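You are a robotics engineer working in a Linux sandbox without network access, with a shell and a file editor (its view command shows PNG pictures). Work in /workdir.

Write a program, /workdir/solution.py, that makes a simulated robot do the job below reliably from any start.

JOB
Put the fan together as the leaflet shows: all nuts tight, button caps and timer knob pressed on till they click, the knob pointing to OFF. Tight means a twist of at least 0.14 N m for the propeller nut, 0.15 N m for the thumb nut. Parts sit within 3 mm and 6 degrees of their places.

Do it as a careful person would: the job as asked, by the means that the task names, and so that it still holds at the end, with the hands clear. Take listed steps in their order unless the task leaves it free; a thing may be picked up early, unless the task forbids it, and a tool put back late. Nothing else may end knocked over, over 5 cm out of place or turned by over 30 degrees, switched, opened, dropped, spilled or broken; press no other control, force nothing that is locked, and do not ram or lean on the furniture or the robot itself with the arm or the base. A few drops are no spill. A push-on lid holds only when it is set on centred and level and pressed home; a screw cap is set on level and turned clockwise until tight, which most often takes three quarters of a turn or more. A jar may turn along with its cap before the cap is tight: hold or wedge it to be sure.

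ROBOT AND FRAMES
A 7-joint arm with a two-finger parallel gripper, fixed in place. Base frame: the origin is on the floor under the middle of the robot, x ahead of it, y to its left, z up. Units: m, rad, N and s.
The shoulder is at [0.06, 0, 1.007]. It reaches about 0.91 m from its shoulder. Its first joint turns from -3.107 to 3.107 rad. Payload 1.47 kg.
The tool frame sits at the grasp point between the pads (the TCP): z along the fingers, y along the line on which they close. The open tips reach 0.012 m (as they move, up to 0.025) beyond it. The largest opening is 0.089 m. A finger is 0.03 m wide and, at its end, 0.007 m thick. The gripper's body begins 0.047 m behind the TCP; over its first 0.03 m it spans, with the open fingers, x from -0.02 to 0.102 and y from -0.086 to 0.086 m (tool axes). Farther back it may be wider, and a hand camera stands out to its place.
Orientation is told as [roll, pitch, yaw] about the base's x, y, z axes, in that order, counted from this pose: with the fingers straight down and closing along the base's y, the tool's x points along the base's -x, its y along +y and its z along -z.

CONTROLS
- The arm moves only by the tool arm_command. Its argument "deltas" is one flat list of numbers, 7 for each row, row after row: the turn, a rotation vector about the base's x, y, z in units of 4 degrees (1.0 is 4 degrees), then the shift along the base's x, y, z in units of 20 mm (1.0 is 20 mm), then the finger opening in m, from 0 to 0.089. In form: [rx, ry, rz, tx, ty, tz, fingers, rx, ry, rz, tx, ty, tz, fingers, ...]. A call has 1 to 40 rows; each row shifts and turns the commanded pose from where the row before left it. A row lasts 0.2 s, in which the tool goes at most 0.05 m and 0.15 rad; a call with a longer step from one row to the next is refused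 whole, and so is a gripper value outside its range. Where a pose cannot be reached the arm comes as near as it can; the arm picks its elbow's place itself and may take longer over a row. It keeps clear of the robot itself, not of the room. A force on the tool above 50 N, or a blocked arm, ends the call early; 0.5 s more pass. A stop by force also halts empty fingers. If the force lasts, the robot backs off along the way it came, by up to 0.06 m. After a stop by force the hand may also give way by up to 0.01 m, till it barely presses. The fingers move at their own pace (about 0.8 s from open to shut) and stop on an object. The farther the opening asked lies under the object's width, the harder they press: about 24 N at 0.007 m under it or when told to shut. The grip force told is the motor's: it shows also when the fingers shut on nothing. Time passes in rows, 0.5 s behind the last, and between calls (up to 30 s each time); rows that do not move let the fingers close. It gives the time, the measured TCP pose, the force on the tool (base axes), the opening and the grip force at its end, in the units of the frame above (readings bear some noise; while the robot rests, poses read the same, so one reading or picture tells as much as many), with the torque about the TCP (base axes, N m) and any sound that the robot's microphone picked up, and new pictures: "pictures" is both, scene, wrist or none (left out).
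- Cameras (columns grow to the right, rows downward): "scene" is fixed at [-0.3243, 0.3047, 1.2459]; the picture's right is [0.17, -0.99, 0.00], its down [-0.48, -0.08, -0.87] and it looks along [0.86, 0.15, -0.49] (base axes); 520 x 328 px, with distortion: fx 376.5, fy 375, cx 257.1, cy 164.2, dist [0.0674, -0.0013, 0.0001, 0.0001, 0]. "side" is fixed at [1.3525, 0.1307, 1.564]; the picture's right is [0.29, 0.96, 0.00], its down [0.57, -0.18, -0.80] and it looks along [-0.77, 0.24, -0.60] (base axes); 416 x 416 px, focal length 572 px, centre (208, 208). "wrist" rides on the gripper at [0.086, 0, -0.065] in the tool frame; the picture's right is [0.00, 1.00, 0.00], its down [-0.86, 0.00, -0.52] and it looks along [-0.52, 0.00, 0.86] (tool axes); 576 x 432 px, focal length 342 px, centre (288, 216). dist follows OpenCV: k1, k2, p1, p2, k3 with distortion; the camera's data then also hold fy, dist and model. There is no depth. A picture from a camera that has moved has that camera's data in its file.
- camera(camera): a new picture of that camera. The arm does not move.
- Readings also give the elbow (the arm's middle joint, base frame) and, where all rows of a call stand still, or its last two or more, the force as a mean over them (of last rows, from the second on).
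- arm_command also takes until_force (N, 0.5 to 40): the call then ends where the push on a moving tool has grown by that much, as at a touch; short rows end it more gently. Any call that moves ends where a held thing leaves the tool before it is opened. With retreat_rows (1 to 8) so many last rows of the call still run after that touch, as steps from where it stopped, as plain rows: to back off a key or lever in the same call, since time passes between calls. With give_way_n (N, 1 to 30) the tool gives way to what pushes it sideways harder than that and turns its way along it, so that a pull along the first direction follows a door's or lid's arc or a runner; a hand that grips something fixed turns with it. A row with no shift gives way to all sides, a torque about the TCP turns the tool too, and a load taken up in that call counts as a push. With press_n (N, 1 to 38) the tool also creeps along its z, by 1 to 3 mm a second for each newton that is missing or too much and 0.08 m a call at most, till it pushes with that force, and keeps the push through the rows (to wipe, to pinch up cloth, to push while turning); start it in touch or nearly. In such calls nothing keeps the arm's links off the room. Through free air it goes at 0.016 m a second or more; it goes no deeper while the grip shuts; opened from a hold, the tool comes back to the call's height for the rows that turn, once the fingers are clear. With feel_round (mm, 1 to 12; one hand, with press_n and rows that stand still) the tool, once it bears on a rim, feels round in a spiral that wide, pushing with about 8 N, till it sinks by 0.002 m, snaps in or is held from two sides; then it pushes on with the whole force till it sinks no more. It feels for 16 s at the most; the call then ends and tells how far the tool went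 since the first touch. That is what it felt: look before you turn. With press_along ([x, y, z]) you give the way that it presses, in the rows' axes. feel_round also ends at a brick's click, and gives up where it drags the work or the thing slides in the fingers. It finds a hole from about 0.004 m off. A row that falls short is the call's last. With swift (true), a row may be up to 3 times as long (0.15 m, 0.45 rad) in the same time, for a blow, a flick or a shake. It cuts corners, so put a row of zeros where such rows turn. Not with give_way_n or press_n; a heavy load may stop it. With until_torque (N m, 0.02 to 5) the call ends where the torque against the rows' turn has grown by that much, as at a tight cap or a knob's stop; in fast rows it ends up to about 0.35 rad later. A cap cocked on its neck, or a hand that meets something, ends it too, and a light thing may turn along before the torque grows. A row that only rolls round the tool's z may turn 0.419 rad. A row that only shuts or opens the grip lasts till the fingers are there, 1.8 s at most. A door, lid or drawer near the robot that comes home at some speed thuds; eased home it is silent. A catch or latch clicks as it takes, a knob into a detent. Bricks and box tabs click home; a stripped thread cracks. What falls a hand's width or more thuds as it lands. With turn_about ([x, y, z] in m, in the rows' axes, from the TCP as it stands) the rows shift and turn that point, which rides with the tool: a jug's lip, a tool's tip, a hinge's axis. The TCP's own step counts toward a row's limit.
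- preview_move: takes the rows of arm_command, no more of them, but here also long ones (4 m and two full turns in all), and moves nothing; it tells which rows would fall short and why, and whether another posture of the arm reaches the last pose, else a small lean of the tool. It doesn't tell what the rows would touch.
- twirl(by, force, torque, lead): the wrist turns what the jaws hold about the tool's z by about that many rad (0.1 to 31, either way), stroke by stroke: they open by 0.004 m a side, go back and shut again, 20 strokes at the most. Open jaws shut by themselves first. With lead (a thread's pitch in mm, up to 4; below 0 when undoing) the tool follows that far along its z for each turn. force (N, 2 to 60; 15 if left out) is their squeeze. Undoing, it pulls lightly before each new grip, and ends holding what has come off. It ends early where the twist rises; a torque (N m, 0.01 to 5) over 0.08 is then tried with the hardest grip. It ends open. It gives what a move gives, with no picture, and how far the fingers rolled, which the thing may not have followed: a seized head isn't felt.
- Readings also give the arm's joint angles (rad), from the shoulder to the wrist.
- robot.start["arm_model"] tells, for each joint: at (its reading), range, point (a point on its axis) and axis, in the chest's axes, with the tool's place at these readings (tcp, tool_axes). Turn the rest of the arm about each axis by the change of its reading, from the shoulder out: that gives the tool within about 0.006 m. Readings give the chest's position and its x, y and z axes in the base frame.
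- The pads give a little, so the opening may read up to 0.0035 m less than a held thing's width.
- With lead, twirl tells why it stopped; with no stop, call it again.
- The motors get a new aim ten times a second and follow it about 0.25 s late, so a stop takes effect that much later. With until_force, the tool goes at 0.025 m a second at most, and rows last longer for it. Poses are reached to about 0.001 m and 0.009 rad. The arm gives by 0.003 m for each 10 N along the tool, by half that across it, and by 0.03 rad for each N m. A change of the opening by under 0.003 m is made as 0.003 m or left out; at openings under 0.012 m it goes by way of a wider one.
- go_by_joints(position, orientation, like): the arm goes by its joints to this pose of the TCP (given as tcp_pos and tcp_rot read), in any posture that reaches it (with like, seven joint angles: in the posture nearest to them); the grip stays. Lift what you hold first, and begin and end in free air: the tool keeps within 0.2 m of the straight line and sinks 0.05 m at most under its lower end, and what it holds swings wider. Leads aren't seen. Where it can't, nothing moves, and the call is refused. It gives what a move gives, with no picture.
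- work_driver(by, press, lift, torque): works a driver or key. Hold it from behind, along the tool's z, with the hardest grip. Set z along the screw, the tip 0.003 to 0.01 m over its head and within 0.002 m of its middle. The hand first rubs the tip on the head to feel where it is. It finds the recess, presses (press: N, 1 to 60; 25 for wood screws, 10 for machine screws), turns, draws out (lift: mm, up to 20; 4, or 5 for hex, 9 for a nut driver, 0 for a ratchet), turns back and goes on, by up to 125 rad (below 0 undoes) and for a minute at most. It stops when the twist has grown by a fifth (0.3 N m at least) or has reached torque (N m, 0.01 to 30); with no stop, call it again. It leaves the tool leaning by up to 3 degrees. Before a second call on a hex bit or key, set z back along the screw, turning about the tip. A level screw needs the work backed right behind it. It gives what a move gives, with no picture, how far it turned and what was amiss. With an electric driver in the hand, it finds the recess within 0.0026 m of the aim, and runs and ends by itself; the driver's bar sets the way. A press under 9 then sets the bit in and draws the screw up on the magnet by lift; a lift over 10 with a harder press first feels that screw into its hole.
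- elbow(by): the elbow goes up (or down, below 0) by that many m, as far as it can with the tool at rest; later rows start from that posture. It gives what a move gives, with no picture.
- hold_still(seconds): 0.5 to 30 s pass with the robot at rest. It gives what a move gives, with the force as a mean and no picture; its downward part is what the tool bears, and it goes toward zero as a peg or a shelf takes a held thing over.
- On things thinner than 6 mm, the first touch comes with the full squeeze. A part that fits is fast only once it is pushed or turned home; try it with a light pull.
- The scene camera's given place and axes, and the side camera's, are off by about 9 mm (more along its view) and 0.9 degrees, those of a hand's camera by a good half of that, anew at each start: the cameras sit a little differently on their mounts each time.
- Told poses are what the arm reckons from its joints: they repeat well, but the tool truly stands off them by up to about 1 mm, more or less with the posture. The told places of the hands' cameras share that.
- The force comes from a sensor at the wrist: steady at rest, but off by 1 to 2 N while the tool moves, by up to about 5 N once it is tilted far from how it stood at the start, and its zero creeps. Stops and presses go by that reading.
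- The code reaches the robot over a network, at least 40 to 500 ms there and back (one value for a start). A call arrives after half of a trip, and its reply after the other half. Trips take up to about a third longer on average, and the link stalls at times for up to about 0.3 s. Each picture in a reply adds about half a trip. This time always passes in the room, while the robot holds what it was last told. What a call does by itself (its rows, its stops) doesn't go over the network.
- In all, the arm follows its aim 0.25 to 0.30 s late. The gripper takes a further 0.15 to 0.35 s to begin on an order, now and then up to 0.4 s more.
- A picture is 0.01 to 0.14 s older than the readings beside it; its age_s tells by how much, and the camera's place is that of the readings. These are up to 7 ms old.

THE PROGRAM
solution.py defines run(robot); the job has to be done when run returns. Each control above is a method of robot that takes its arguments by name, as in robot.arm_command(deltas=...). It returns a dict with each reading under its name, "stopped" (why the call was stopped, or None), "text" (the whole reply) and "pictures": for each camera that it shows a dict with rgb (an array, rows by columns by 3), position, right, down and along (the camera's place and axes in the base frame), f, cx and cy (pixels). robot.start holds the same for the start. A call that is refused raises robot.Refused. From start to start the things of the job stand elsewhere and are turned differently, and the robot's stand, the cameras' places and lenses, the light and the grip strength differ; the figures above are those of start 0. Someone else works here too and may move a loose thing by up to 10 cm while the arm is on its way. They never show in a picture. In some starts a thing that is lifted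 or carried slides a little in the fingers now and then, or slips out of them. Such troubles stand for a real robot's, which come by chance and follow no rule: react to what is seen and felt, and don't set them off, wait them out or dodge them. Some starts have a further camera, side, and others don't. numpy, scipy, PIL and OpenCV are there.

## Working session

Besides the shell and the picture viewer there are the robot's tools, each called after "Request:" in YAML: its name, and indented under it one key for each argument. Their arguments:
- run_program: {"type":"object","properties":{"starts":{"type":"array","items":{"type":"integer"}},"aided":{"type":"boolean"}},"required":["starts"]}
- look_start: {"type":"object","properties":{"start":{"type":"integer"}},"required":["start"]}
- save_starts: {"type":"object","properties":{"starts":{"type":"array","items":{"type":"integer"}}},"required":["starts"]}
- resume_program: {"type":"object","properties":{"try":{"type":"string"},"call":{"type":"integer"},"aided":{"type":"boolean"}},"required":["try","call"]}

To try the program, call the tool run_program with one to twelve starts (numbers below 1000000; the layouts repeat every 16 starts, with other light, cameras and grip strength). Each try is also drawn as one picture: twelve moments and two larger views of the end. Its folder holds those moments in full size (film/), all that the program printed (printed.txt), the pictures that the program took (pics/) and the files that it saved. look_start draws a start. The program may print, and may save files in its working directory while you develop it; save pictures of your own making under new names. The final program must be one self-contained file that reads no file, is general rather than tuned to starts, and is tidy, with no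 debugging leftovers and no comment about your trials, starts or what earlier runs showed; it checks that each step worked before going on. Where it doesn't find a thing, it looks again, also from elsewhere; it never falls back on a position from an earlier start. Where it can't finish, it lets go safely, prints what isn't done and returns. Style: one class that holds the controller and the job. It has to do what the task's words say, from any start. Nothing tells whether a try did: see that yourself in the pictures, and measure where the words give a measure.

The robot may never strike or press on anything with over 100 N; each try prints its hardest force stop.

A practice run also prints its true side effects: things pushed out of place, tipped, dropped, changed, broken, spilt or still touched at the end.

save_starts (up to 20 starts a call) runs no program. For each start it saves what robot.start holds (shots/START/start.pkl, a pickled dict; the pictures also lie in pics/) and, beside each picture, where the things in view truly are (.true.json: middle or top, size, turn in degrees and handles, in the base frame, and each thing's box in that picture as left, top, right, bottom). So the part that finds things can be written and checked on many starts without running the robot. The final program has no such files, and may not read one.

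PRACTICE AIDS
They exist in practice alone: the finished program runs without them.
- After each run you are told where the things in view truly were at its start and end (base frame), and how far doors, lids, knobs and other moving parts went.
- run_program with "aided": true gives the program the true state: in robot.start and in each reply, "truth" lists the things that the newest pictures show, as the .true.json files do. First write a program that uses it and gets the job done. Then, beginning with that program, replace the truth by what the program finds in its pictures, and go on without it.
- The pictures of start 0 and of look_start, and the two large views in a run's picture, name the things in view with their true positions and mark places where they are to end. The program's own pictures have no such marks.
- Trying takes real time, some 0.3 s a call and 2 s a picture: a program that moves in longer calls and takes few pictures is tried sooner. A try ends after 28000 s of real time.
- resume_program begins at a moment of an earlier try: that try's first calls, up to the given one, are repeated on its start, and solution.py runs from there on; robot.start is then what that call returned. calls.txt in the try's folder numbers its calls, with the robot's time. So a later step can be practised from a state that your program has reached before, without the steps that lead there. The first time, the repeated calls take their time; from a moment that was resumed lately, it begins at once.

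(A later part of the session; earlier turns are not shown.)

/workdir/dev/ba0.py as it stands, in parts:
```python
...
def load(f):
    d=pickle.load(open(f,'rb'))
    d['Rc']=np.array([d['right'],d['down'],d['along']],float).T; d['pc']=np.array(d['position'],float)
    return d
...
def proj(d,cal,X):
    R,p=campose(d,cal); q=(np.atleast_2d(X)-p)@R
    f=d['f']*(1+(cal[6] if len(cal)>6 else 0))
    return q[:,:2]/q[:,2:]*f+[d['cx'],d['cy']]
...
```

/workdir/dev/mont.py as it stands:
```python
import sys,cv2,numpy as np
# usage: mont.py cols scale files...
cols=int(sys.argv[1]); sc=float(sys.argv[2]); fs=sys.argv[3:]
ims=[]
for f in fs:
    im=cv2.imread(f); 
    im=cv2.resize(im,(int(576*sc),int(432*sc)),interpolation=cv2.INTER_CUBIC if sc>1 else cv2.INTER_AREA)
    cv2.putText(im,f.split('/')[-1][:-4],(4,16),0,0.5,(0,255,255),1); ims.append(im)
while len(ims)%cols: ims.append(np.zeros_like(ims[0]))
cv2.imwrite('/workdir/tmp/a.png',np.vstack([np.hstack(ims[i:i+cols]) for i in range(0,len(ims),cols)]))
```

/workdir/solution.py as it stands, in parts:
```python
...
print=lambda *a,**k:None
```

Request:
run_program:
  starts: [16,19,20,22,23,25,26,27,28,29,30,31]
  aided: true

```text
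start 16: the program ran to its end; ended at 73 s after 46 calls; force stops 0; side effects: none; picture: runs/025_start16/film.png
truly, at the start (base frame, m): shaft spacer middle [0.297, 0.386, 0.745], turned 95.0 degrees; orange propeller middle [0.645, 0.419, 0.75], turned 39.0 degrees; front grille middle [0.55, 0.613, 0.757], turned 0.0 degrees; propeller nut middle [0.393, 0.44, 0.748], turned -11.0 degrees; thumb nut middle [0.141, 0.346, 0.751], turned -76.0 degrees; thumb nut middle [0.111, 0.423, 0.751], turned -170.0 degrees; thumb nut middle [0.336, 0.437, 0.751], turned 101.0 degrees; thumb nut middle [0.193, 0.384, 0.751], turned 174.0 degrees; red button cap middle [0.257, 0.37, 0.747], turned -173.0 degrees; white button cap middle [0.143, 0.483, 0.747], turned 65.0 degrees; blue button cap middle [0.469, 0.465, 0.747], turned 134.0 degrees; timer knob middle [0.438, 0.382, 0.749], turned 83.0 degrees
truly, at the end (base frame, m): shaft spacer middle [0.297, 0.386, 0.745], turned 95.0 degrees; orange propeller middle [0.645, 0.419, 0.75], turned 39.0 degrees; front grille middle [0.55, 0.613, 0.757], turned 0.0 degrees; propeller nut middle [0.393, 0.44, 0.748], turned -11.0 degrees; thumb nut middle [0.141, 0.346, 0.751], turned -76.0 degrees; thumb nut middle [0.111, 0.423, 0.751], turned -170.0 degrees; thumb nut middle [0.336, 0.437, 0.751], turned 101.0 degrees; thumb nut middle [0.193, 0.384, 0.751], turned 174.0 degrees; red button cap middle [0.257, 0.37, 0.747], turned -173.0 degrees; white button cap middle [0.143, 0.483, 0.747], turned 65.0 degrees; blue button cap middle [0.469, 0.465, 0.747], turned 134.0 degrees; timer knob middle [0.438, 0.382, 0.749], turned 83.0 degrees; fan housing middle [0.313, 0.565, 0.781], turned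 0.0 degrees

start 19: the program ran to its end; ended at 66 s after 46 calls; force stops 0; side effects: none; picture: runs/025_start19/film.png
truly, at the start (base frame, m): shaft spacer middle [0.355, 0.431, 0.745], turned -101.0 degrees; orange propeller middle [0.633, 0.423, 0.75], turned -28.0 degrees; front grille middle [0.55, 0.613, 0.757], turned 0.0 degrees; propeller nut middle [0.247, 0.431, 0.748], turned 151.0 degrees; thumb nut middle [0.405, 0.388, 0.751], turned 177.0 degrees; thumb nut middle [0.308, 0.436, 0.751], turned 79.0 degrees; thumb nut middle [0.177, 0.411, 0.751], turned -118.0 degrees; thumb nut middle [0.11, 0.428, 0.751], turned -155.0 degrees; red button cap middle [0.292, 0.378, 0.747], turned 9.0 degrees; white button cap middle [0.465, 0.345, 0.747], turned 119.0 degrees; blue button cap middle [0.252, 0.382, 0.747], turned 78.0 degrees; timer knob middle [0.496, 0.415, 0.749], turned 18.0 degrees
truly, at the end (base frame, m): shaft spacer middle [0.355, 0.431, 0.745], turned -101.0 degrees; orange propeller middle [0.633, 0.423, 0.75], turned -28.0 degrees; front grille middle [0.55, 0.613, 0.757], turned 0.0 degrees; propeller nut middle [0.247, 0.431, 0.748], turned 151.0 degrees; thumb nut middle [0.405, 0.388, 0.751], turned 177.0 degrees; thumb nut middle [0.308, 0.436, 0.751], turned 79.0 degrees; thumb nut middle [0.177, 0.411, 0.751], turned -118.0 degrees; thumb nut middle [0.11, 0.428, 0.751], turned -155.0 degrees; red button cap middle [0.292, 0.378, 0.747], turned 9.0 degrees; white button cap middle [0.465, 0.345, 0.747], turned 119.0 degrees; blue button cap middle [0.252, 0.382, 0.747], turned 78.0 degrees; timer knob middle [0.496, 0.415, 0.749], turned 18.0 degrees; fan housing middle [0.313, 0.565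, 0.781], turned 0.0 degrees; leaflet middle [0.383, 0.795, 0.873], turned 0.0 degrees

start 20: the program ran to its end; ended at 67 s after 47 calls; force stops 0; side effects: none; picture: runs/025_start20/film.png
truly, at the start (base frame, m): shaft spacer middle [0.275, 0.415, 0.745], turned -131.0 degrees; orange propeller middle [0.573, 0.472, 0.75], turned 93.0 degrees; front grille middle [0.5, 0.663, 0.757], turned 0.0 degrees; propeller nut middle [0.353, 0.472, 0.748], turned 16.0 degrees; thumb nut middle [0.103, 0.602, 0.751], turned -130.0 degrees; thumb nut middle [0.048, 0.431, 0.751], turned -150.0 degrees; thumb nut middle [0.264, 0.47, 0.751], turned -19.0 degrees; thumb nut middle [0.123, 0.417, 0.751], turned 62.0 degrees; red button cap middle [0.2, 0.421, 0.747], turned 169.0 degrees; white button cap middle [0.406, 0.391, 0.747], turned -161.0 degrees; blue button cap middle [0.158, 0.475, 0.747], turned 10.0 degrees; timer knob middle [0.448, 0.465, 0.749], turned 139.0 degrees
truly, at the end (base frame, m): shaft spacer middle [0.275, 0.415, 0.745], turned -131.0 degrees; orange propeller middle [0.573, 0.472, 0.75], turned 93.0 degrees; front grille middle [0.5, 0.663, 0.757], turned 0.0 degrees; propeller nut middle [0.353, 0.472, 0.748], turned 16.0 degrees; thumb nut middle [0.103, 0.602, 0.751], turned -130.0 degrees; thumb nut middle [0.048, 0.431, 0.751], turned -150.0 degrees; thumb nut middle [0.264, 0.47, 0.751], turned -19.0 degrees; thumb nut middle [0.123, 0.417, 0.751], turned 62.0 degrees; red button cap middle [0.2, 0.421, 0.747], turned 169.0 degrees; white button cap middle [0.406, 0.391, 0.747], turned -161.0 degrees; blue button cap middle [0.158, 0.475, 0.747], turned 10.0 degrees; timer knob middle [0.448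, 0.465, 0.749], turned 139.0 degrees; fan housing middle [0.263, 0.615, 0.781], turned 0.0 degrees; leaflet middle [0.335, 0.844, 0.873], turned 0.0 degrees

start 22: the program ran to its end; ended at 67 s after 47 calls; force stops 0; side effects: none; picture: runs/025_start22/film.png
truly, at the start (base frame, m): shaft spacer middle [0.137, 0.401, 0.745], turned 101.0 degrees; orange propeller middle [0.572, 0.403, 0.75], turned 165.0 degrees; front grille middle [0.5, 0.613, 0.757], turned 0.0 degrees; propeller nut middle [0.274, 0.368, 0.748], turned 6.0 degrees; thumb nut middle [0.298, 0.424, 0.751], turned 11.0 degrees; thumb nut middle [0.172, 0.444, 0.751], turned -7.0 degrees; thumb nut middle [0.448, 0.492, 0.751], turned -12.0 degrees; thumb nut middle [0.242, 0.416, 0.751], turned 114.0 degrees; red button cap middle [0.321, 0.349, 0.747], turned 169.0 degrees; white button cap middle [0.11, 0.545, 0.747], turned 156.0 degrees; blue button cap middle [0.086, 0.49, 0.747], turned -91.0 degrees; timer knob middle [0.383, 0.346, 0.749], turned 111.0 degrees; glass chimney middle [0.045, 0.63, 0.802], turned 0.0 degrees; smoke cap middle [0.04, 0.49, 0.754], turned 0.0 degrees; lamp tank middle [-0.106, 0.56, 0.773], turned 0.0 degrees; filler cap middle [-0.005, 0.41, 0.748], turned 0.0 degrees
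truly, at the end (base frame, m): shaft spacer middle [0.137, 0.401, 0.745], turned 101.0 degrees; orange propeller middle [0.572, 0.403, 0.75], turned 165.0 degrees; front grille middle [0.5, 0.613, 0.757], turned 0.0 degrees; propeller nut middle [0.274, 0.368, 0.748], turned 6.0 degrees; thumb nut middle [0.298, 0.424, 0.751], turned 11.0 degrees; thumb nut middle [0.172, 0.444, 0.751], turned -7.0 degrees; thumb nut middle [0.448, 0.492, 0.751], turned -12.0 degrees; thumb nut middle [0.242, 0.416, 0.751], turned 114.0 degrees; red button cap middle [0.321, 0.349, 0.747], turned 169.0 degrees; white button cap middle [0.11, 0.545, 0.747], turned 156.0 degrees; blue button cap middle [0.086, 0.49, 0.747], turned -91.0 degrees; timer knob middle [0.383, 0.346, 0.749], turned 111.0 degrees; fan housing middle [0.263, 0.565, 0.781], turned 0.0 degrees

start 23: the program ran to its end; ended at 65 s after 46 calls; force stops 0; side effects: none; picture: runs/025_start23/film.png
truly, at the start (base frame, m): shaft spacer middle [0.192, 0.488, 0.745], turned 169.0 degrees; orange propeller middle [0.63, 0.429, 0.75], turned 1.0 degrees; front grille middle [0.595, 0.606, 0.757], turned -3.0 degrees; propeller nut middle [0.474, 0.362, 0.748], turned 142.0 degrees; thumb nut middle [0.227, 0.353, 0.751], turned 170.0 degrees; thumb nut middle [0.267, 0.415, 0.751], turned 71.0 degrees; thumb nut middle [0.378, 0.375, 0.751], turned 13.0 degrees; thumb nut middle [0.327, 0.344, 0.751], turned -41.0 degrees; red button cap middle [0.394, 0.425, 0.747], turned 150.0 degrees; white button cap middle [0.624, 0.335, 0.747], turned 107.0 degrees; blue button cap middle [0.182, 0.388, 0.747], turned -56.0 degrees; timer knob middle [0.513, 0.431, 0.749], turned 115.0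 degrees; filler cap middle [0.095, 0.41, 0.748], turned 0.0 degrees; cork seal middle [0.025, 0.41, 0.744], turned 0.0 degrees; smoke cap middle [0.14, 0.49, 0.754], turned 0.0 degrees; burner collar middle [-0.065, 0.41, 0.753], turned 0.0 degrees
truly, at the end (base frame, m): shaft spacer middle [0.192, 0.488, 0.745], turned 169.0 degrees; orange propeller middle [0.63, 0.429, 0.75], turned 1.0 degrees; front grille middle [0.595, 0.606, 0.757], turned -3.0 degrees; propeller nut middle [0.474, 0.362, 0.748], turned 142.0 degrees; thumb nut middle [0.227, 0.353, 0.751], turned 170.0 degrees; thumb nut middle [0.267, 0.415, 0.751], turned 71.0 degrees; thumb nut middle [0.378, 0.375, 0.751], turned 13.0 degrees; thumb nut middle [0.327, 0.344, 0.751], turned -41.0 degrees; red button cap middle [0.394, 0.425, 0.747], turned 150.0 degrees; white button cap middle [0.624, 0.335, 0.747], turned 107.0 degrees; blue button cap middle [0.182, 0.388, 0.747], turned -56.0 degrees; timer knob middle [0.513, 0.431, 0.749], turned 115.0 degrees; fan housing middle [0.363, 0.565, 0.781], turned 0.0 degrees; leaflet middle [0.435, 0.794, 0.873], turned 0.0 degrees

start 25: the program ran to its end; ended at 61 s after 47 calls; force stops 0; side effects: none; picture: runs/025_start25/film.png
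truly, at the start (base frame, m): shaft spacer middle [0.218, 0.362, 0.745], turned -21.0 degrees; orange propeller middle [0.501, 0.382, 0.75], turned 0.0 degrees; front grille middle [0.523, 0.557, 0.757], turned 3.0 degrees; propeller nut middle [0.357, 0.316, 0.748], turned -84.0 degrees; thumb nut middle [0.032, 0.494, 0.751], turned -72.0 degrees; thumb nut middle [0.255, 0.317, 0.751], turned -15.0 degrees; thumb nut middle [0.098, 0.391, 0.751], turned -65.0 degrees; thumb nut middle [0.316, 0.363, 0.751], turned 173.0 degrees; red button cap middle [0.063, 0.324, 0.747], turned 130.0 degrees; white button cap middle [0.613, 0.421, 0.747], turned 59.0 degrees; blue button cap middle [0.403, 0.373, 0.747], turned 70.0 degrees; timer knob middle [0.123, 0.303, 0.749], turned -69.0 degrees; filler cap middle [-0.005, 0.36, 0.748], turned 0.0 degrees; smoke cap middle [0.04, 0.44, 0.754], turned 0.0 degrees; cork seal middle [-0.075, 0.36, 0.744], turned 0.0 degrees; lamp tank middle [-0.106, 0.51, 0.773], turned 0.0 degrees
truly, at the end (base frame, m): shaft spacer middle [0.218, 0.362, 0.745], turned -21.0 degrees; orange propeller middle [0.501, 0.382, 0.75], turned 0.0 degrees; front grille middle [0.523, 0.557, 0.757], turned 3.0 degrees; propeller nut middle [0.357, 0.316, 0.748], turned -84.0 degrees; thumb nut middle [0.032, 0.494, 0.751], turned -72.0 degrees; thumb nut middle [0.255, 0.317, 0.751], turned -15.0 degrees; thumb nut middle [0.098, 0.391, 0.751], turned -65.0 degrees; thumb nut middle [0.316, 0.363, 0.751], turned 173.0 degrees; red button cap middle [0.063, 0.324, 0.747], turned 130.0 degrees; white button cap middle [0.613, 0.421, 0.747], turned 59.0 degrees; blue button cap middle [0.403, 0.373, 0.747], turned 70.0 degrees; timer knob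 middle [0.123, 0.303, 0.749], turned -69.0 degrees; fan housing middle [0.263, 0.515, 0.781], turned 0.0 degrees; leaflet middle [0.335, 0.744, 0.873], turned 0.0 degrees

start 26: the program ran to its end; ended at 58 s after 46 calls; force stops 0; side effects: none; picture: runs/025_start26/film.png
truly, at the start (base frame, m): shaft spacer middle [0.161, 0.452, 0.745], turned 89.0 degrees; orange propeller middle [0.637, 0.418, 0.75], turned 80.0 degrees; front grille middle [0.559, 0.605, 0.757], turned -1.0 degrees; propeller nut middle [0.427, 0.39, 0.748], turned -7.0 degrees; thumb nut middle [0.228, 0.421, 0.751], turned -170.0 degrees; thumb nut middle [0.207, 0.37, 0.751], turned 73.0 degrees; thumb nut middle [0.108, 0.551, 0.751], turned -146.0 degrees; thumb nut middle [0.091, 0.419, 0.751], turned -54.0 degrees; red button cap middle [0.275, 0.439, 0.747], turned -145.0 degrees; white button cap middle [0.358, 0.431, 0.747], turned -77.0 degrees; blue button cap middle [0.303, 0.335, 0.747], turned -99.0 degrees; timer knob middle [0.504, 0.475, 0.749], turned -70.0 degrees; filler cap middle [0.045, 0.41, 0.748], turned 0.0 degrees; smoke cap middle [0.09, 0.49, 0.754], turned 0.0 degrees; cork seal middle [-0.025, 0.41, 0.744], turned 0.0 degrees; burner collar middle [-0.115, 0.41, 0.753], turned 0.0 degrees
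truly, at the end (base frame, m): shaft spacer middle [0.161, 0.452, 0.745], turned 89.0 degrees; orange propeller middle [0.637, 0.418, 0.75], turned 80.0 degrees; front grille middle [0.559, 0.605, 0.757], turned -1.0 degrees; propeller nut middle [0.427, 0.39, 0.748], turned -7.0 degrees; thumb nut middle [0.228, 0.421, 0.751], turned -170.0 degrees; thumb nut middle [0.207, 0.37, 0.751], turned 73.0 degrees; thumb nut middle [0.108, 0.551, 0.751], turned -146.0 degrees; thumb nut middle [0.091, 0.419, 0.751], turned -54.0 degrees; red button cap middle [0.275, 0.439, 0.747], turned -145.0 degrees; white button cap middle [0.358, 0.431, 0.747], turned -77.0 degrees; blue button cap middle [0.303, 0.335, 0.747], turned -99.0 degrees; timer knob middle [0.504, 0.475, 0.749], turned -70.0 degrees; fan housing middle [0.313, 0.565, 0.781], turned 0.0 degrees

start 27: the program ran to its end; ended at 61 s after 46 calls; force stops 0; side effects: none; picture: runs/025_start27/film.png
truly, at the start (base frame, m): shaft spacer middle [0.193, 0.37, 0.745], turned -50.0 degrees; orange propeller middle [0.672, 0.401, 0.75], turned -86.0 degrees; front grille middle [0.63, 0.611, 0.757], turned 0.0 degrees; propeller nut middle [0.491, 0.386, 0.748], turned 84.0 degrees; thumb nut middle [0.428, 0.423, 0.751], turned 105.0 degrees; thumb nut middle [0.369, 0.401, 0.751], turned -115.0 degrees; thumb nut middle [0.139, 0.332, 0.751], turned 176.0 degrees; thumb nut middle [0.137, 0.558, 0.751], turned 63.0 degrees; red button cap middle [0.531, 0.491, 0.747], turned 150.0 degrees; white button cap middle [0.496, 0.446, 0.747], turned -107.0 degrees; blue button cap middle [0.207, 0.433, 0.747], turned -43.0 degrees; timer knob middle [0.273, 0.438, 0.749], turned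 -95.0 degrees
truly, at the end (base frame, m): shaft spacer middle [0.193, 0.37, 0.745], turned -50.0 degrees; orange propeller middle [0.672, 0.401, 0.75], turned -86.0 degrees; front grille middle [0.63, 0.611, 0.757], turned 0.0 degrees; propeller nut middle [0.491, 0.386, 0.748], turned 84.0 degrees; thumb nut middle [0.428, 0.423, 0.751], turned 105.0 degrees; thumb nut middle [0.369, 0.401, 0.751], turned -115.0 degrees; thumb nut middle [0.139, 0.332, 0.751], turned 176.0 degrees; thumb nut middle [0.137, 0.558, 0.751], turned 63.0 degrees; red button cap middle [0.531, 0.491, 0.747], turned 150.0 degrees; white button cap middle [0.496, 0.446, 0.747], turned -107.0 degrees; blue button cap middle [0.207, 0.433, 0.747], turned -43.0 degrees; timer knob middle [0.273, 0.438, 0.749], turned -95.0 degrees; fan housing middle [0.363, 0.565, 0.781], turned 0.0 degrees

start 28: the program ran to its end; ended at 66 s after 47 calls; force stops 0; side effects: none; picture: runs/025_start28/film.png
truly, at the start (base frame, m): shaft spacer middle [0.106, 0.475, 0.745], turned 165.0 degrees; orange propeller middle [0.57, 0.441, 0.75], turned -88.0 degrees; front grille middle [0.57, 0.619, 0.757], turned -1.0 degrees; propeller nut middle [0.415, 0.47, 0.748], turned -157.0 degrees; thumb nut middle [0.275, 0.427, 0.751], turned 163.0 degrees; thumb nut middle [0.179, 0.469, 0.751], turned 22.0 degrees; thumb nut middle [0.158, 0.39, 0.751], turned -96.0 degrees; thumb nut middle [0.232, 0.477, 0.751], turned 121.0 degrees; red button cap middle [0.292, 0.488, 0.747], turned -107.0 degrees; white button cap middle [0.2, 0.427, 0.747], turned 179.0 degrees; blue button cap middle [0.082, 0.591, 0.747], turned -59.0 degrees; timer knob middle [0.384, 0.418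, 0.749], turned 95.0 degrees; filler cap middle [0.045, 0.46, 0.748], turned 0.0 degrees; smoke cap middle [0.09, 0.54, 0.754], turned 0.0 degrees; fan housing middle [0.313, 0.615, 0.781], turned 0.0 degrees; cork seal middle [-0.025, 0.46, 0.744], turned 0.0 degrees
truly, at the end (base frame, m): shaft spacer middle [0.106, 0.475, 0.745], turned 165.0 degrees; orange propeller middle [0.57, 0.441, 0.75], turned -88.0 degrees; front grille middle [0.57, 0.619, 0.757], turned -1.0 degrees; propeller nut middle [0.415, 0.47, 0.748], turned -157.0 degrees; thumb nut middle [0.275, 0.427, 0.751], turned 163.0 degrees; thumb nut middle [0.179, 0.469, 0.751], turned 22.0 degrees; thumb nut middle [0.158, 0.39, 0.751], turned -96.0 degrees; thumb nut middle [0.232, 0.477, 0.751], turned 121.0 degrees; red button cap middle [0.292, 0.488, 0.747], turned -107.0 degrees; white button cap middle [0.2, 0.427, 0.747], turned 179.0 degrees; blue button cap middle [0.082, 0.591, 0.747], turned -59.0 degrees; timer knob middle [0.384, 0.418, 0.749], turned 95.0 degrees; fan housing middle [0.313, 0.615, 0.781], turned 0.0 degrees; leaflet middle [0.385, 0.844, 0.873], turned 0.0 degrees

start 29: the program ran to its end; ended at 51 s after 46 calls; force stops 0; side effects: none; picture: runs/025_start29/film.png
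truly, at the start (base frame, m): shaft spacer middle [0.299, 0.493, 0.745], turned -118.0 degrees; orange propeller middle [0.535, 0.48, 0.75], turned -91.0 degrees; front grille middle [0.45, 0.663, 0.757], turned 0.0 degrees; propeller nut middle [0.04, 0.603, 0.748], turned 158.0 degrees; thumb nut middle [0.334, 0.443, 0.751], turned -177.0 degrees; thumb nut middle [0.224, 0.444, 0.751], turned 145.0 degrees; thumb nut middle [0.005, 0.433, 0.751], turned -38.0 degrees; thumb nut middle [0.153, 0.423, 0.751], turned -88.0 degrees; red button cap middle [0.075, 0.452, 0.747], turned -99.0 degrees; white button cap middle [0.067, 0.405, 0.747], turned -73.0 degrees; blue button cap middle [0.173, 0.482, 0.747], turned 81.0 degrees; timer knob middle [0.37, 0.392, 0.749], turned 89.0 degrees; filler cap middle [-0.055, 0.46, 0.748], turned 0.0 degrees; smoke cap middle [-0.01, 0.54, 0.754], turned 0.0 degrees; fan housing middle [0.213, 0.615, 0.781], turned 0.0 degrees; cork seal middle [-0.125, 0.46, 0.744], turned 0.0 degrees
truly, at the end (base frame, m): shaft spacer middle [0.299, 0.493, 0.745], turned -118.0 degrees; orange propeller middle [0.535, 0.48, 0.75], turned -91.0 degrees; front grille middle [0.45, 0.663, 0.757], turned 0.0 degrees; propeller nut middle [0.04, 0.603, 0.748], turned 158.0 degrees; thumb nut middle [0.334, 0.443, 0.751], turned -177.0 degrees; thumb nut middle [0.224, 0.444, 0.751], turned 145.0 degrees; thumb nut middle [0.005, 0.433, 0.751], turned -38.0 degrees; thumb nut middle [0.153, 0.423, 0.751], turned -88.0 degrees; red button cap middle [0.075, 0.452, 0.747], turned -99.0 degrees; white button cap middle [0.067, 0.405, 0.747], turned -73.0 degrees; blue button cap middle [0.173, 0.482, 0.747], turned 81.0 degrees; timer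 knob middle [0.37, 0.392, 0.749], turned 89.0 degrees; fan housing middle [0.213, 0.615, 0.781], turned 0.0 degrees; leaflet middle [0.285, 0.844, 0.873], turned 0.0 degrees

start 30: the program ran to its end; ended at 67 s after 46 calls; force stops 0; side effects: none; picture: runs/025_start30/film.png
truly, at the start (base frame, m): shaft spacer middle [0.037, 0.296, 0.745], turned 15.0 degrees; orange propeller middle [0.653, 0.356, 0.75], turned 158.0 degrees; front grille middle [0.55, 0.563, 0.757], turned 0.0 degrees; propeller nut middle [0.11, 0.341, 0.748], turned -32.0 degrees; thumb nut middle [0.226, 0.382, 0.751], turned 115.0 degrees; thumb nut middle [0.444, 0.328, 0.751], turned 53.0 degrees; thumb nut middle [0.499, 0.336, 0.751], turned -72.0 degrees; red button cap middle [0.15, 0.471, 0.747], turned 62.0 degrees; white button cap middle [0.355, 0.303, 0.747], turned 111.0 degrees; blue button cap middle [0.446, 0.394, 0.747], turned 69.0 degrees; timer knob middle [0.374, 0.371, 0.749], turned 151.0 degrees; fan housing middle [0.313, 0.515, 0.781], turned 0.0 degrees; smoke cap middle [0.09, 0.44, 0.754], turned 0.0 degrees; filler cap middle [0.045, 0.36, 0.748], turned 0.0 degrees; glass chimney middle [0.095, 0.58, 0.802], turned 0.0 degrees; cork seal middle [-0.025, 0.36, 0.744], turned 0.0 degrees
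truly, at the end (base frame, m): shaft spacer middle [0.037, 0.296, 0.745], turned 15.0 degrees; orange propeller middle [0.653, 0.356, 0.75], turned 158.0 degrees; front grille middle [0.55, 0.563, 0.757], turned 0.0 degrees; propeller nut middle [0.11, 0.341, 0.748], turned -32.0 degrees; thumb nut middle [0.226, 0.382, 0.751], turned 115.0 degrees; thumb nut middle [0.444, 0.328, 0.751], turned 53.0 degrees; thumb nut middle [0.499, 0.336, 0.751], turned -72.0 degrees; red button cap middle [0.15, 0.471, 0.747], turned 62.0 degrees; white button cap middle [0.355, 0.303, 0.747], turned 111.0 degrees; blue button cap middle [0.446, 0.394, 0.747], turned 69.0 degrees; timer knob middle [0.374, 0.371, 0.749], turned 151.0 degrees; fan housing middle [0.313, 0.515, 0.781], turned 0.0 degrees

start 31: the program ran to its end; ended at 52 s after 46 calls; force stops 0; side effects: none; picture: runs/025_start31/film.png
truly, at the start (base frame, m): shaft spacer middle [0.295, 0.426, 0.745], turned 27.0 degrees; orange propeller middle [0.628, 0.462, 0.75], turned -10.0 degrees; front grille middle [0.6, 0.663, 0.757], turned 0.0 degrees; propeller nut middle [0.345, 0.433, 0.748], turned 136.0 degrees; thumb nut middle [0.136, 0.41, 0.751], turned 161.0 degrees; thumb nut middle [0.439, 0.484, 0.751], turned 98.0 degrees; thumb nut middle [0.153, 0.462, 0.751], turned -155.0 degrees; thumb nut middle [0.291, 0.484, 0.751], turned 23.0 degrees; red button cap middle [0.207, 0.438, 0.747], turned 96.0 degrees; white button cap middle [0.246, 0.437, 0.747], turned -113.0 degrees; blue button cap middle [0.377, 0.483, 0.747], turned 97.0 degrees; timer knob middle [0.5, 0.431, 0.749], turned 32.0 degrees; fan housing middle [0.363, 0.615, 0.781], turned 0.0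 degrees; smoke cap middle [0.14, 0.54, 0.754], turned 0.0 degrees; filler cap middle [0.095, 0.46, 0.748], turned 0.0 degrees; glass chimney middle [0.145, 0.68, 0.802], turned 0.0 degrees
truly, at the end (base frame, m): shaft spacer middle [0.295, 0.426, 0.745], turned 27.0 degrees; orange propeller middle [0.628, 0.462, 0.75], turned -10.0 degrees; front grille middle [0.6, 0.663, 0.757], turned 0.0 degrees; propeller nut middle [0.345, 0.433, 0.748], turned 136.0 degrees; thumb nut middle [0.136, 0.41, 0.751], turned 161.0 degrees; thumb nut middle [0.439, 0.484, 0.751], turned 98.0 degrees; thumb nut middle [0.153, 0.462, 0.751], turned -155.0 degrees; thumb nut middle [0.291, 0.484, 0.751], turned 23.0 degrees; red button cap middle [0.207, 0.438, 0.747], turned 96.0 degrees; white button cap middle [0.246, 0.437, 0.747], turned -113.0 degrees; blue button cap middle [0.377, 0.483, 0.747], turned 97.0 degrees; timer knob middle [0.5, 0.431, 0.749], turned 32.0 degrees; fan housing middle [0.363, 0.615, 0.781], turned 0.0 degrees; leaflet middle [0.449, 0.849, 0.873], turned 1.0 degrees
```

View /workdir/tmp/a.png

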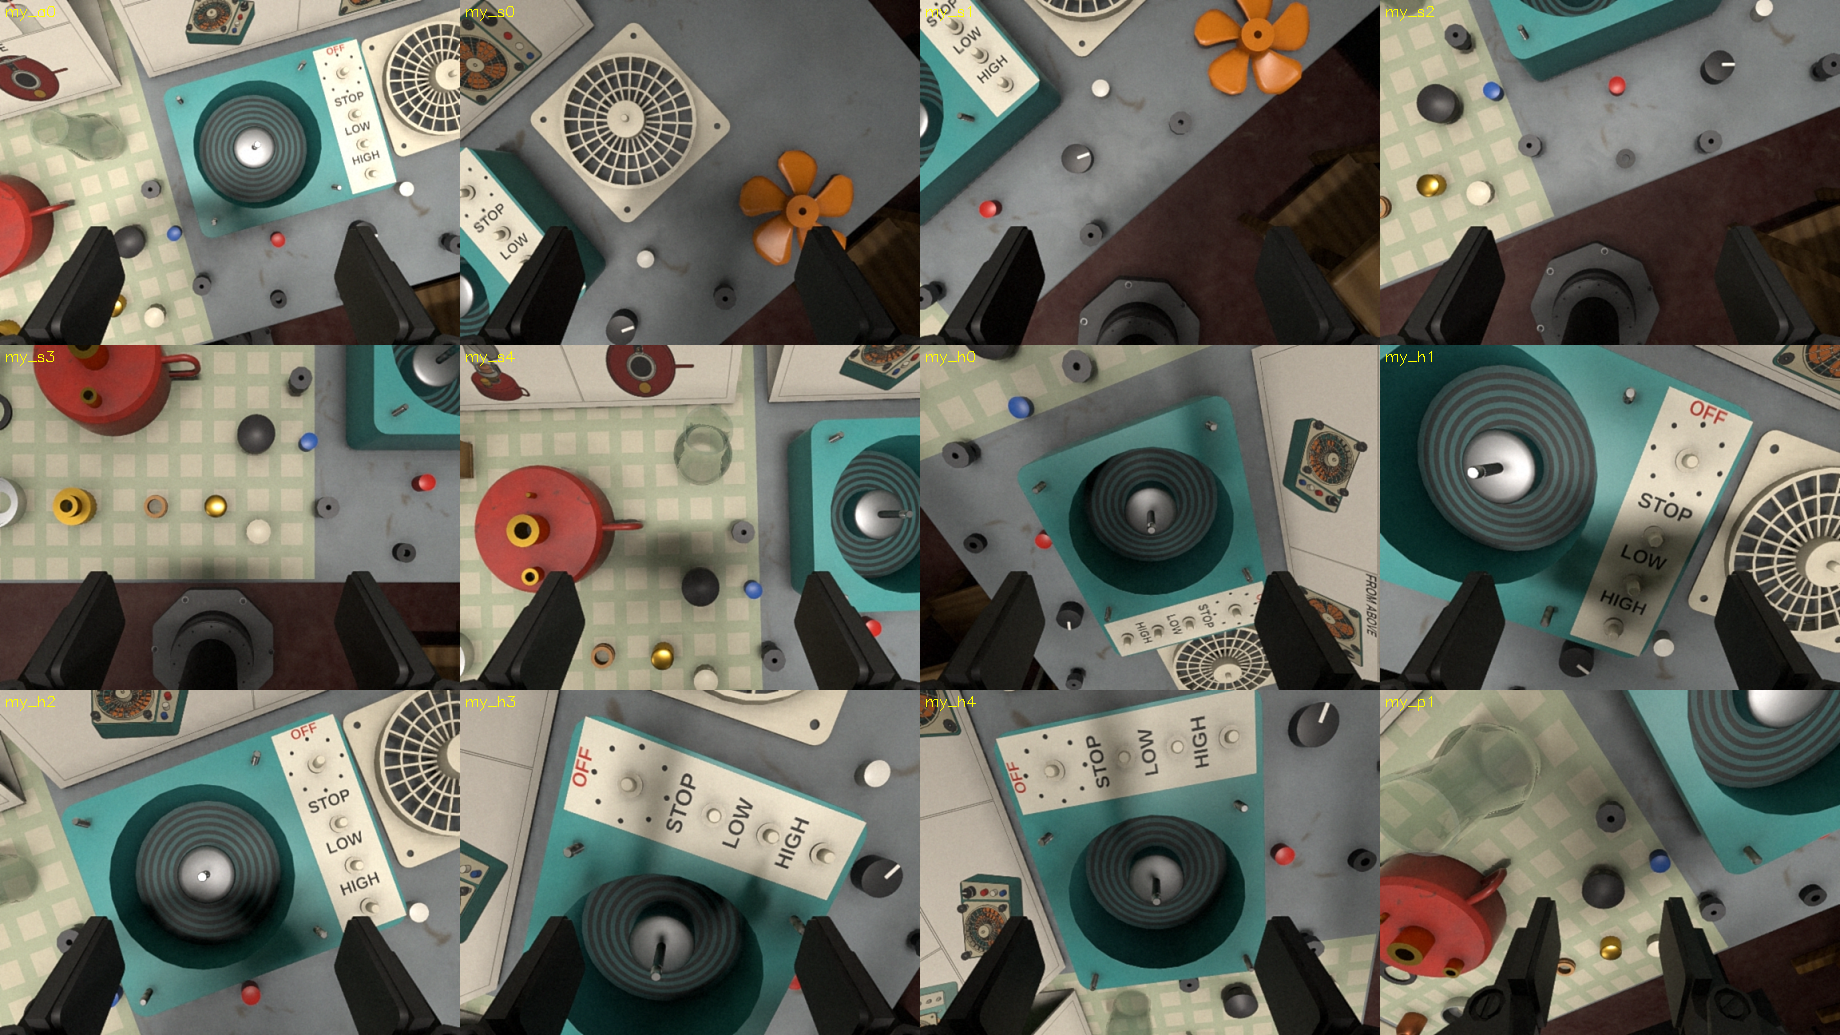

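View /workdir/runs/025_start31/film.png

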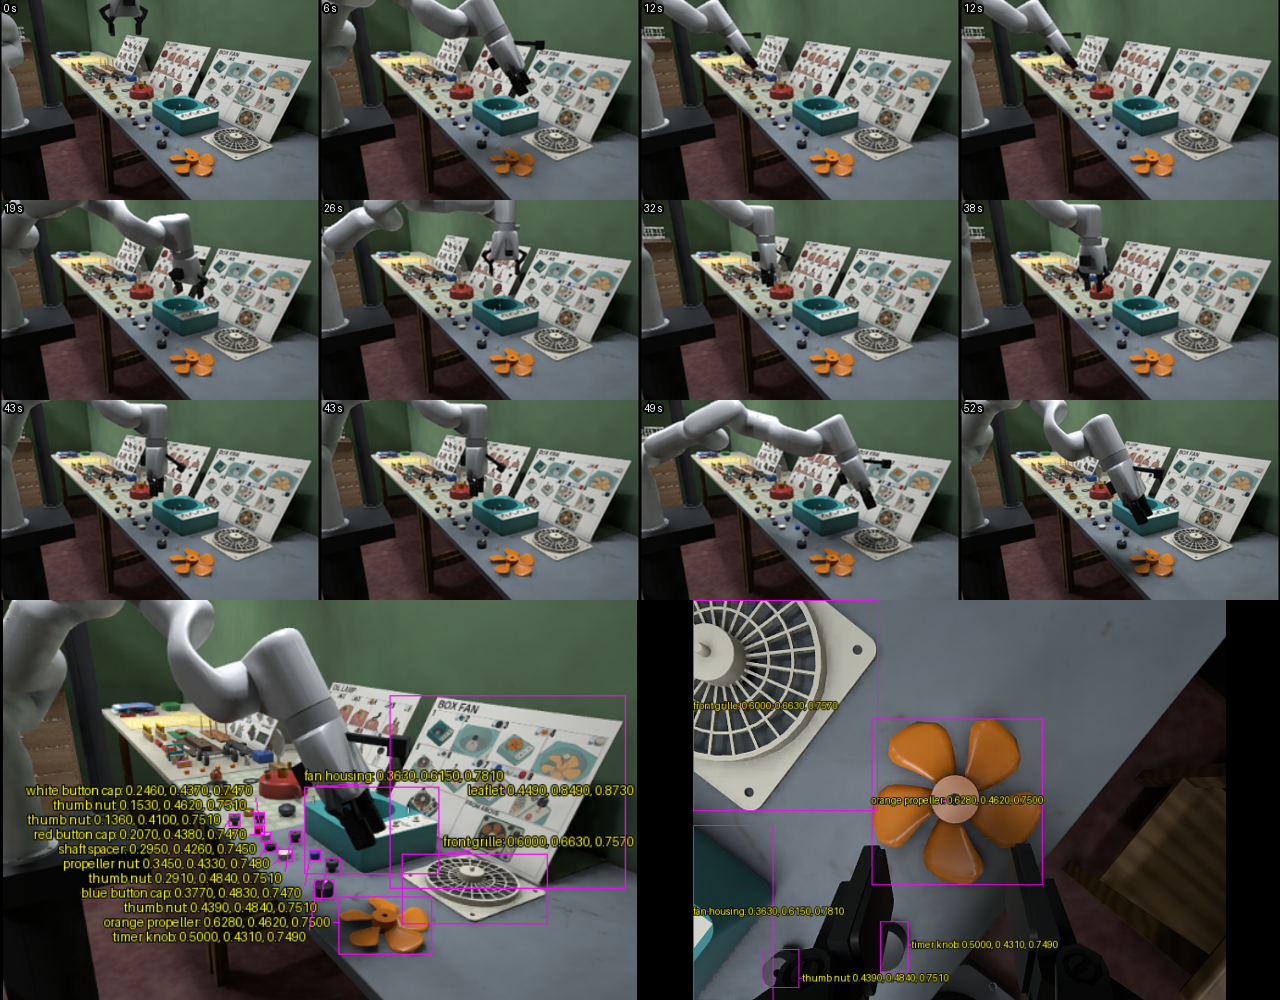

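```bash
cd /workdir; python3 - <<'EOF'
import pickle,glob
for f in sorted(glob.glob('runs/025_start31/my_*.pkl'),key=lambda f:('ashp'.index(f.split('my_')[1][0]),int(f.split('my_')[1][1:-4]))):
    d=pickle.load(open(f,'rb')); print(f[-10:],d['tcp_pos'],d['tcp_rot'],[(t['centre'],t['yaw'],t['size']) for t in d['truth'] if 'leaflet' in t['name']])
EOF
```

```text
/my_a0.pkl [0.398, 0.5425, 1.0205] [-0.002, 0.545, -2.129] [([0.449, 0.849, 0.873], 1.0, [0.42, 0.193, 0.265])]
/my_s0.pkl [0.5869, 0.5218, 0.9602] [0.0, 0.543, -2.36] [([0.449, 0.849, 0.873], 1.0, [0.42, 0.193, 0.265])]
/my_s1.pkl [0.4656, 0.3722, 0.9608] [-0.004, 0.543, -2.4] []
/my_s2.pkl [0.2657, 0.3649, 0.9609] [0.005, 0.543, -2.078] []
/my_s3.pkl [0.1015, 0.4095, 0.9605] [0.004, 0.546, -1.668] []
/my_s4.pkl [0.1213, 0.58, 0.9603] [0.0, 0.539, -1.679] []
/my_h0.pkl [0.3037, 0.6292, 0.949] [0.0, 0.1, -0.38] [([0.449, 0.849, 0.873], 1.0, [0.42, 0.193, 0.265])]
/my_h1.pkl [0.4221, 0.5989, 0.8838] [-0.002, 0.304, -1.29] [([0.449, 0.849, 0.873], 1.0, [0.42, 0.193, 0.265])]
/my_h2.pkl [0.338, 0.5839, 0.9269] [-0.005, 0.546, -2.017] [([0.449, 0.849, 0.873], 1.0, [0.42, 0.193, 0.265])]
/my_h3.pkl [0.3947, 0.6147, 0.8835] [0.002, 0.3, -2.892] [([0.449, 0.849, 0.873], 1.0, [0.42, 0.193, 0.265])]
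/my_h4.pkl [0.3675, 0.609, 0.9501] [0.002, 0.097, 2.683] [([0.449, 0.849, 0.873], 1.0, [0.42, 0.193, 0.265])]
/my_p0.pkl [0.135, 0.4103, 0.9066] [-0.004, 0.0, -2.875] []
/my_p1.pkl [0.1526, 0.4622, 0.906] [0.001, -0.003, -2.25] []
/my_p2.pkl [0.2069, 0.4384, 0.906] [0.0, -0.003, -1.571] []
/my_p3.pkl [0.2461, 0.4373, 0.9068] [0.002, -0.004, -1.709] []
/my_p4.pkl [0.2907, 0.4847, 0.9063] [0.002, -0.003, -2.14] []
/my_p5.pkl [0.2937, 0.4265, 0.9064] [0.0, -0.002, -0.998] []
/my_p6.pkl [0.3433, 0.4331, 0.9063] [-0.002, -0.003, -2.8] []
/my_p7.pkl [0.3754, 0.4835, 0.9061] [0.0, 0.0, -2.487] []
/my_p8.pkl [0.4377, 0.4833, 0.9068] [0.0, -0.002, 2.866] [([0.449, 0.849, 0.873], 1.0, [0.42, 0.193, 0.265])]
/my_p9.pkl [0.4989, 0.4308, 0.9062] [0.002, 0.0, 3.142] [([0.449, 0.849, 0.873], 1.0, [0.42, 0.193, 0.265])]
my_p10.pkl [0.5768, 0.6368, 0.8968] [-0.004, 0.497, -2.253] [([0.449, 0.849, 0.873], 1.0, [0.42, 0.193, 0.265])]
my_p11.pkl [0.6001, 0.4399, 0.8975] [-0.002, 0.497, -2.457] [([0.449, 0.849, 0.873], 1.0, [0.42, 0.193, 0.265])]
```

```bash
cd /workdir; cat > dev/crops.py <<'EOF'
import sys,glob; sys.path.insert(0,'dev')
from ba0 import *
names=['shaft spacer','thumb nut','timer knob','propeller nut','white button cap','red button cap','blue button cap','smoke cap','filler cap']
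rows=[]
rng=np.random.default_rng(1)
runs=sorted(glob.glob('runs/02[45]_*'))
for n in names:
    row=[]
    for r in runs:
        best=None
        for f in glob.glob(r+'/my_p*.pkl'):
            d=load(f)
            for t in d['truth']:
                if t['name']==n:
                    uv=proj(d,np.zeros(6),t['centre'])[0]; e=np.linalg.norm(uv-[288,150])
                    if best is None or e<best[0]: best=(e,d,uv)
        im=cv2.getRectSubPix(best[1]['rgb'],(76,76),tuple(map(float,best[2])))
        row.append(cv2.resize(im,(118,118),interpolation=cv2.INTER_CUBIC))
    rows.append(np.hstack(row))
cv2.imwrite('tmp/a.png',np.vstack(rows)[...,::-1])
EOF
python3 dev/crops.py; ls runs/004_start0/my*png runs/005_start0/my*png | xargs -n1 basename | tr '\n' ' '
```

```text
my_grille_top.png my_housing_top.png my_orange_propeller_side.png my_orange_propeller_top.png my_panel_side.png my_panel_top.png my_propeller_nut_side.png my_propeller_nut_top.png my_red_button_cap_side.png my_red_button_cap_top.png my_shaft_side.png my_shaft_side2.png my_shaft_spacer_side.png my_shaft_spacer_top.png my_shaft_top.png my_thumb_nut_side.png my_thumb_nut_top.png my_timer_knob_side.png my_timer_knob_top.png my_grille1.png my_grille2.png my_h0.png my_h1.png my_h10.png my_h2.png my_h3.png my_h4.png my_h5.png my_h6.png my_h7.png my_h8.png my_h9.png my_pn1.png my_prop1.png my_prop2.png my_prop3.png my_tn1.png 
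```

View /workdir/tmp/a.png

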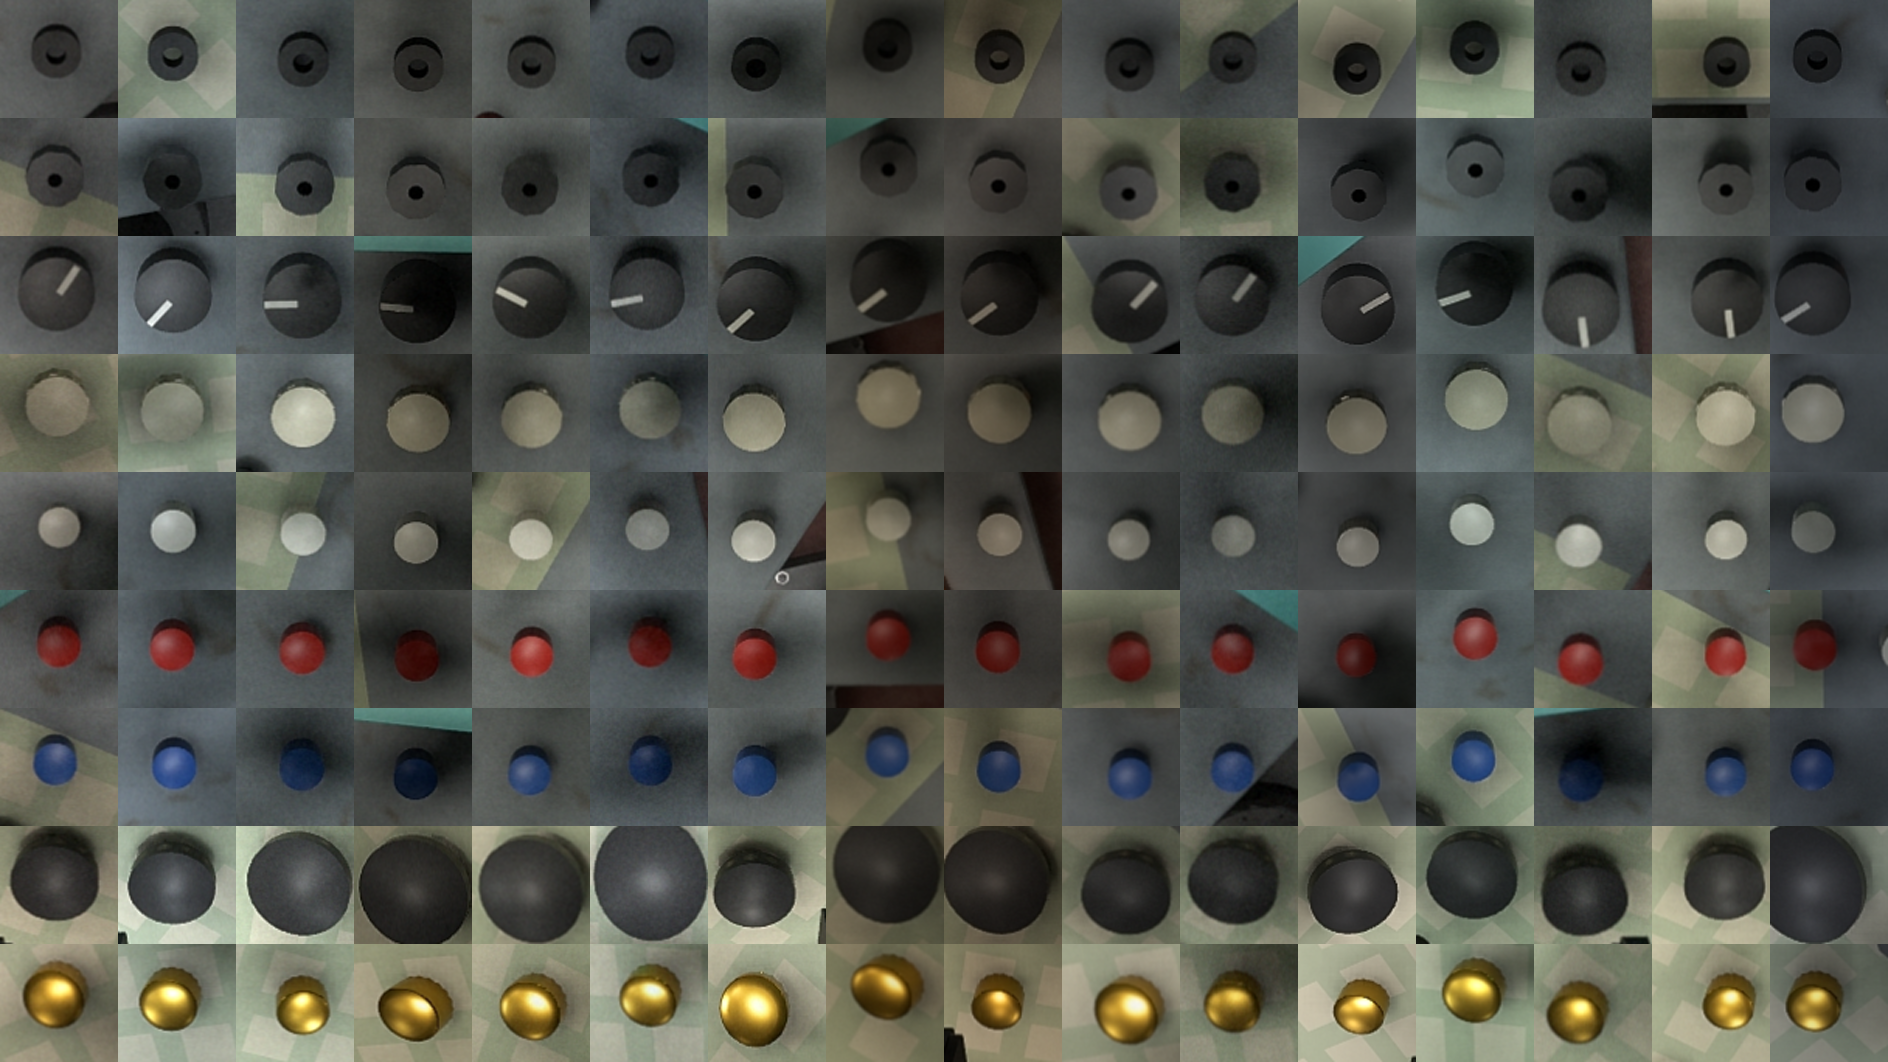

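```bash
cd /workdir; python3 dev/mont.py 3 1.0 runs/004_start0/my_{propeller_nut_side,thumb_nut_side,red_button_cap_side,orange_propeller_side}.png runs/005_start0/my_{grille1,prop1}.png
```

```text
(no output)
```

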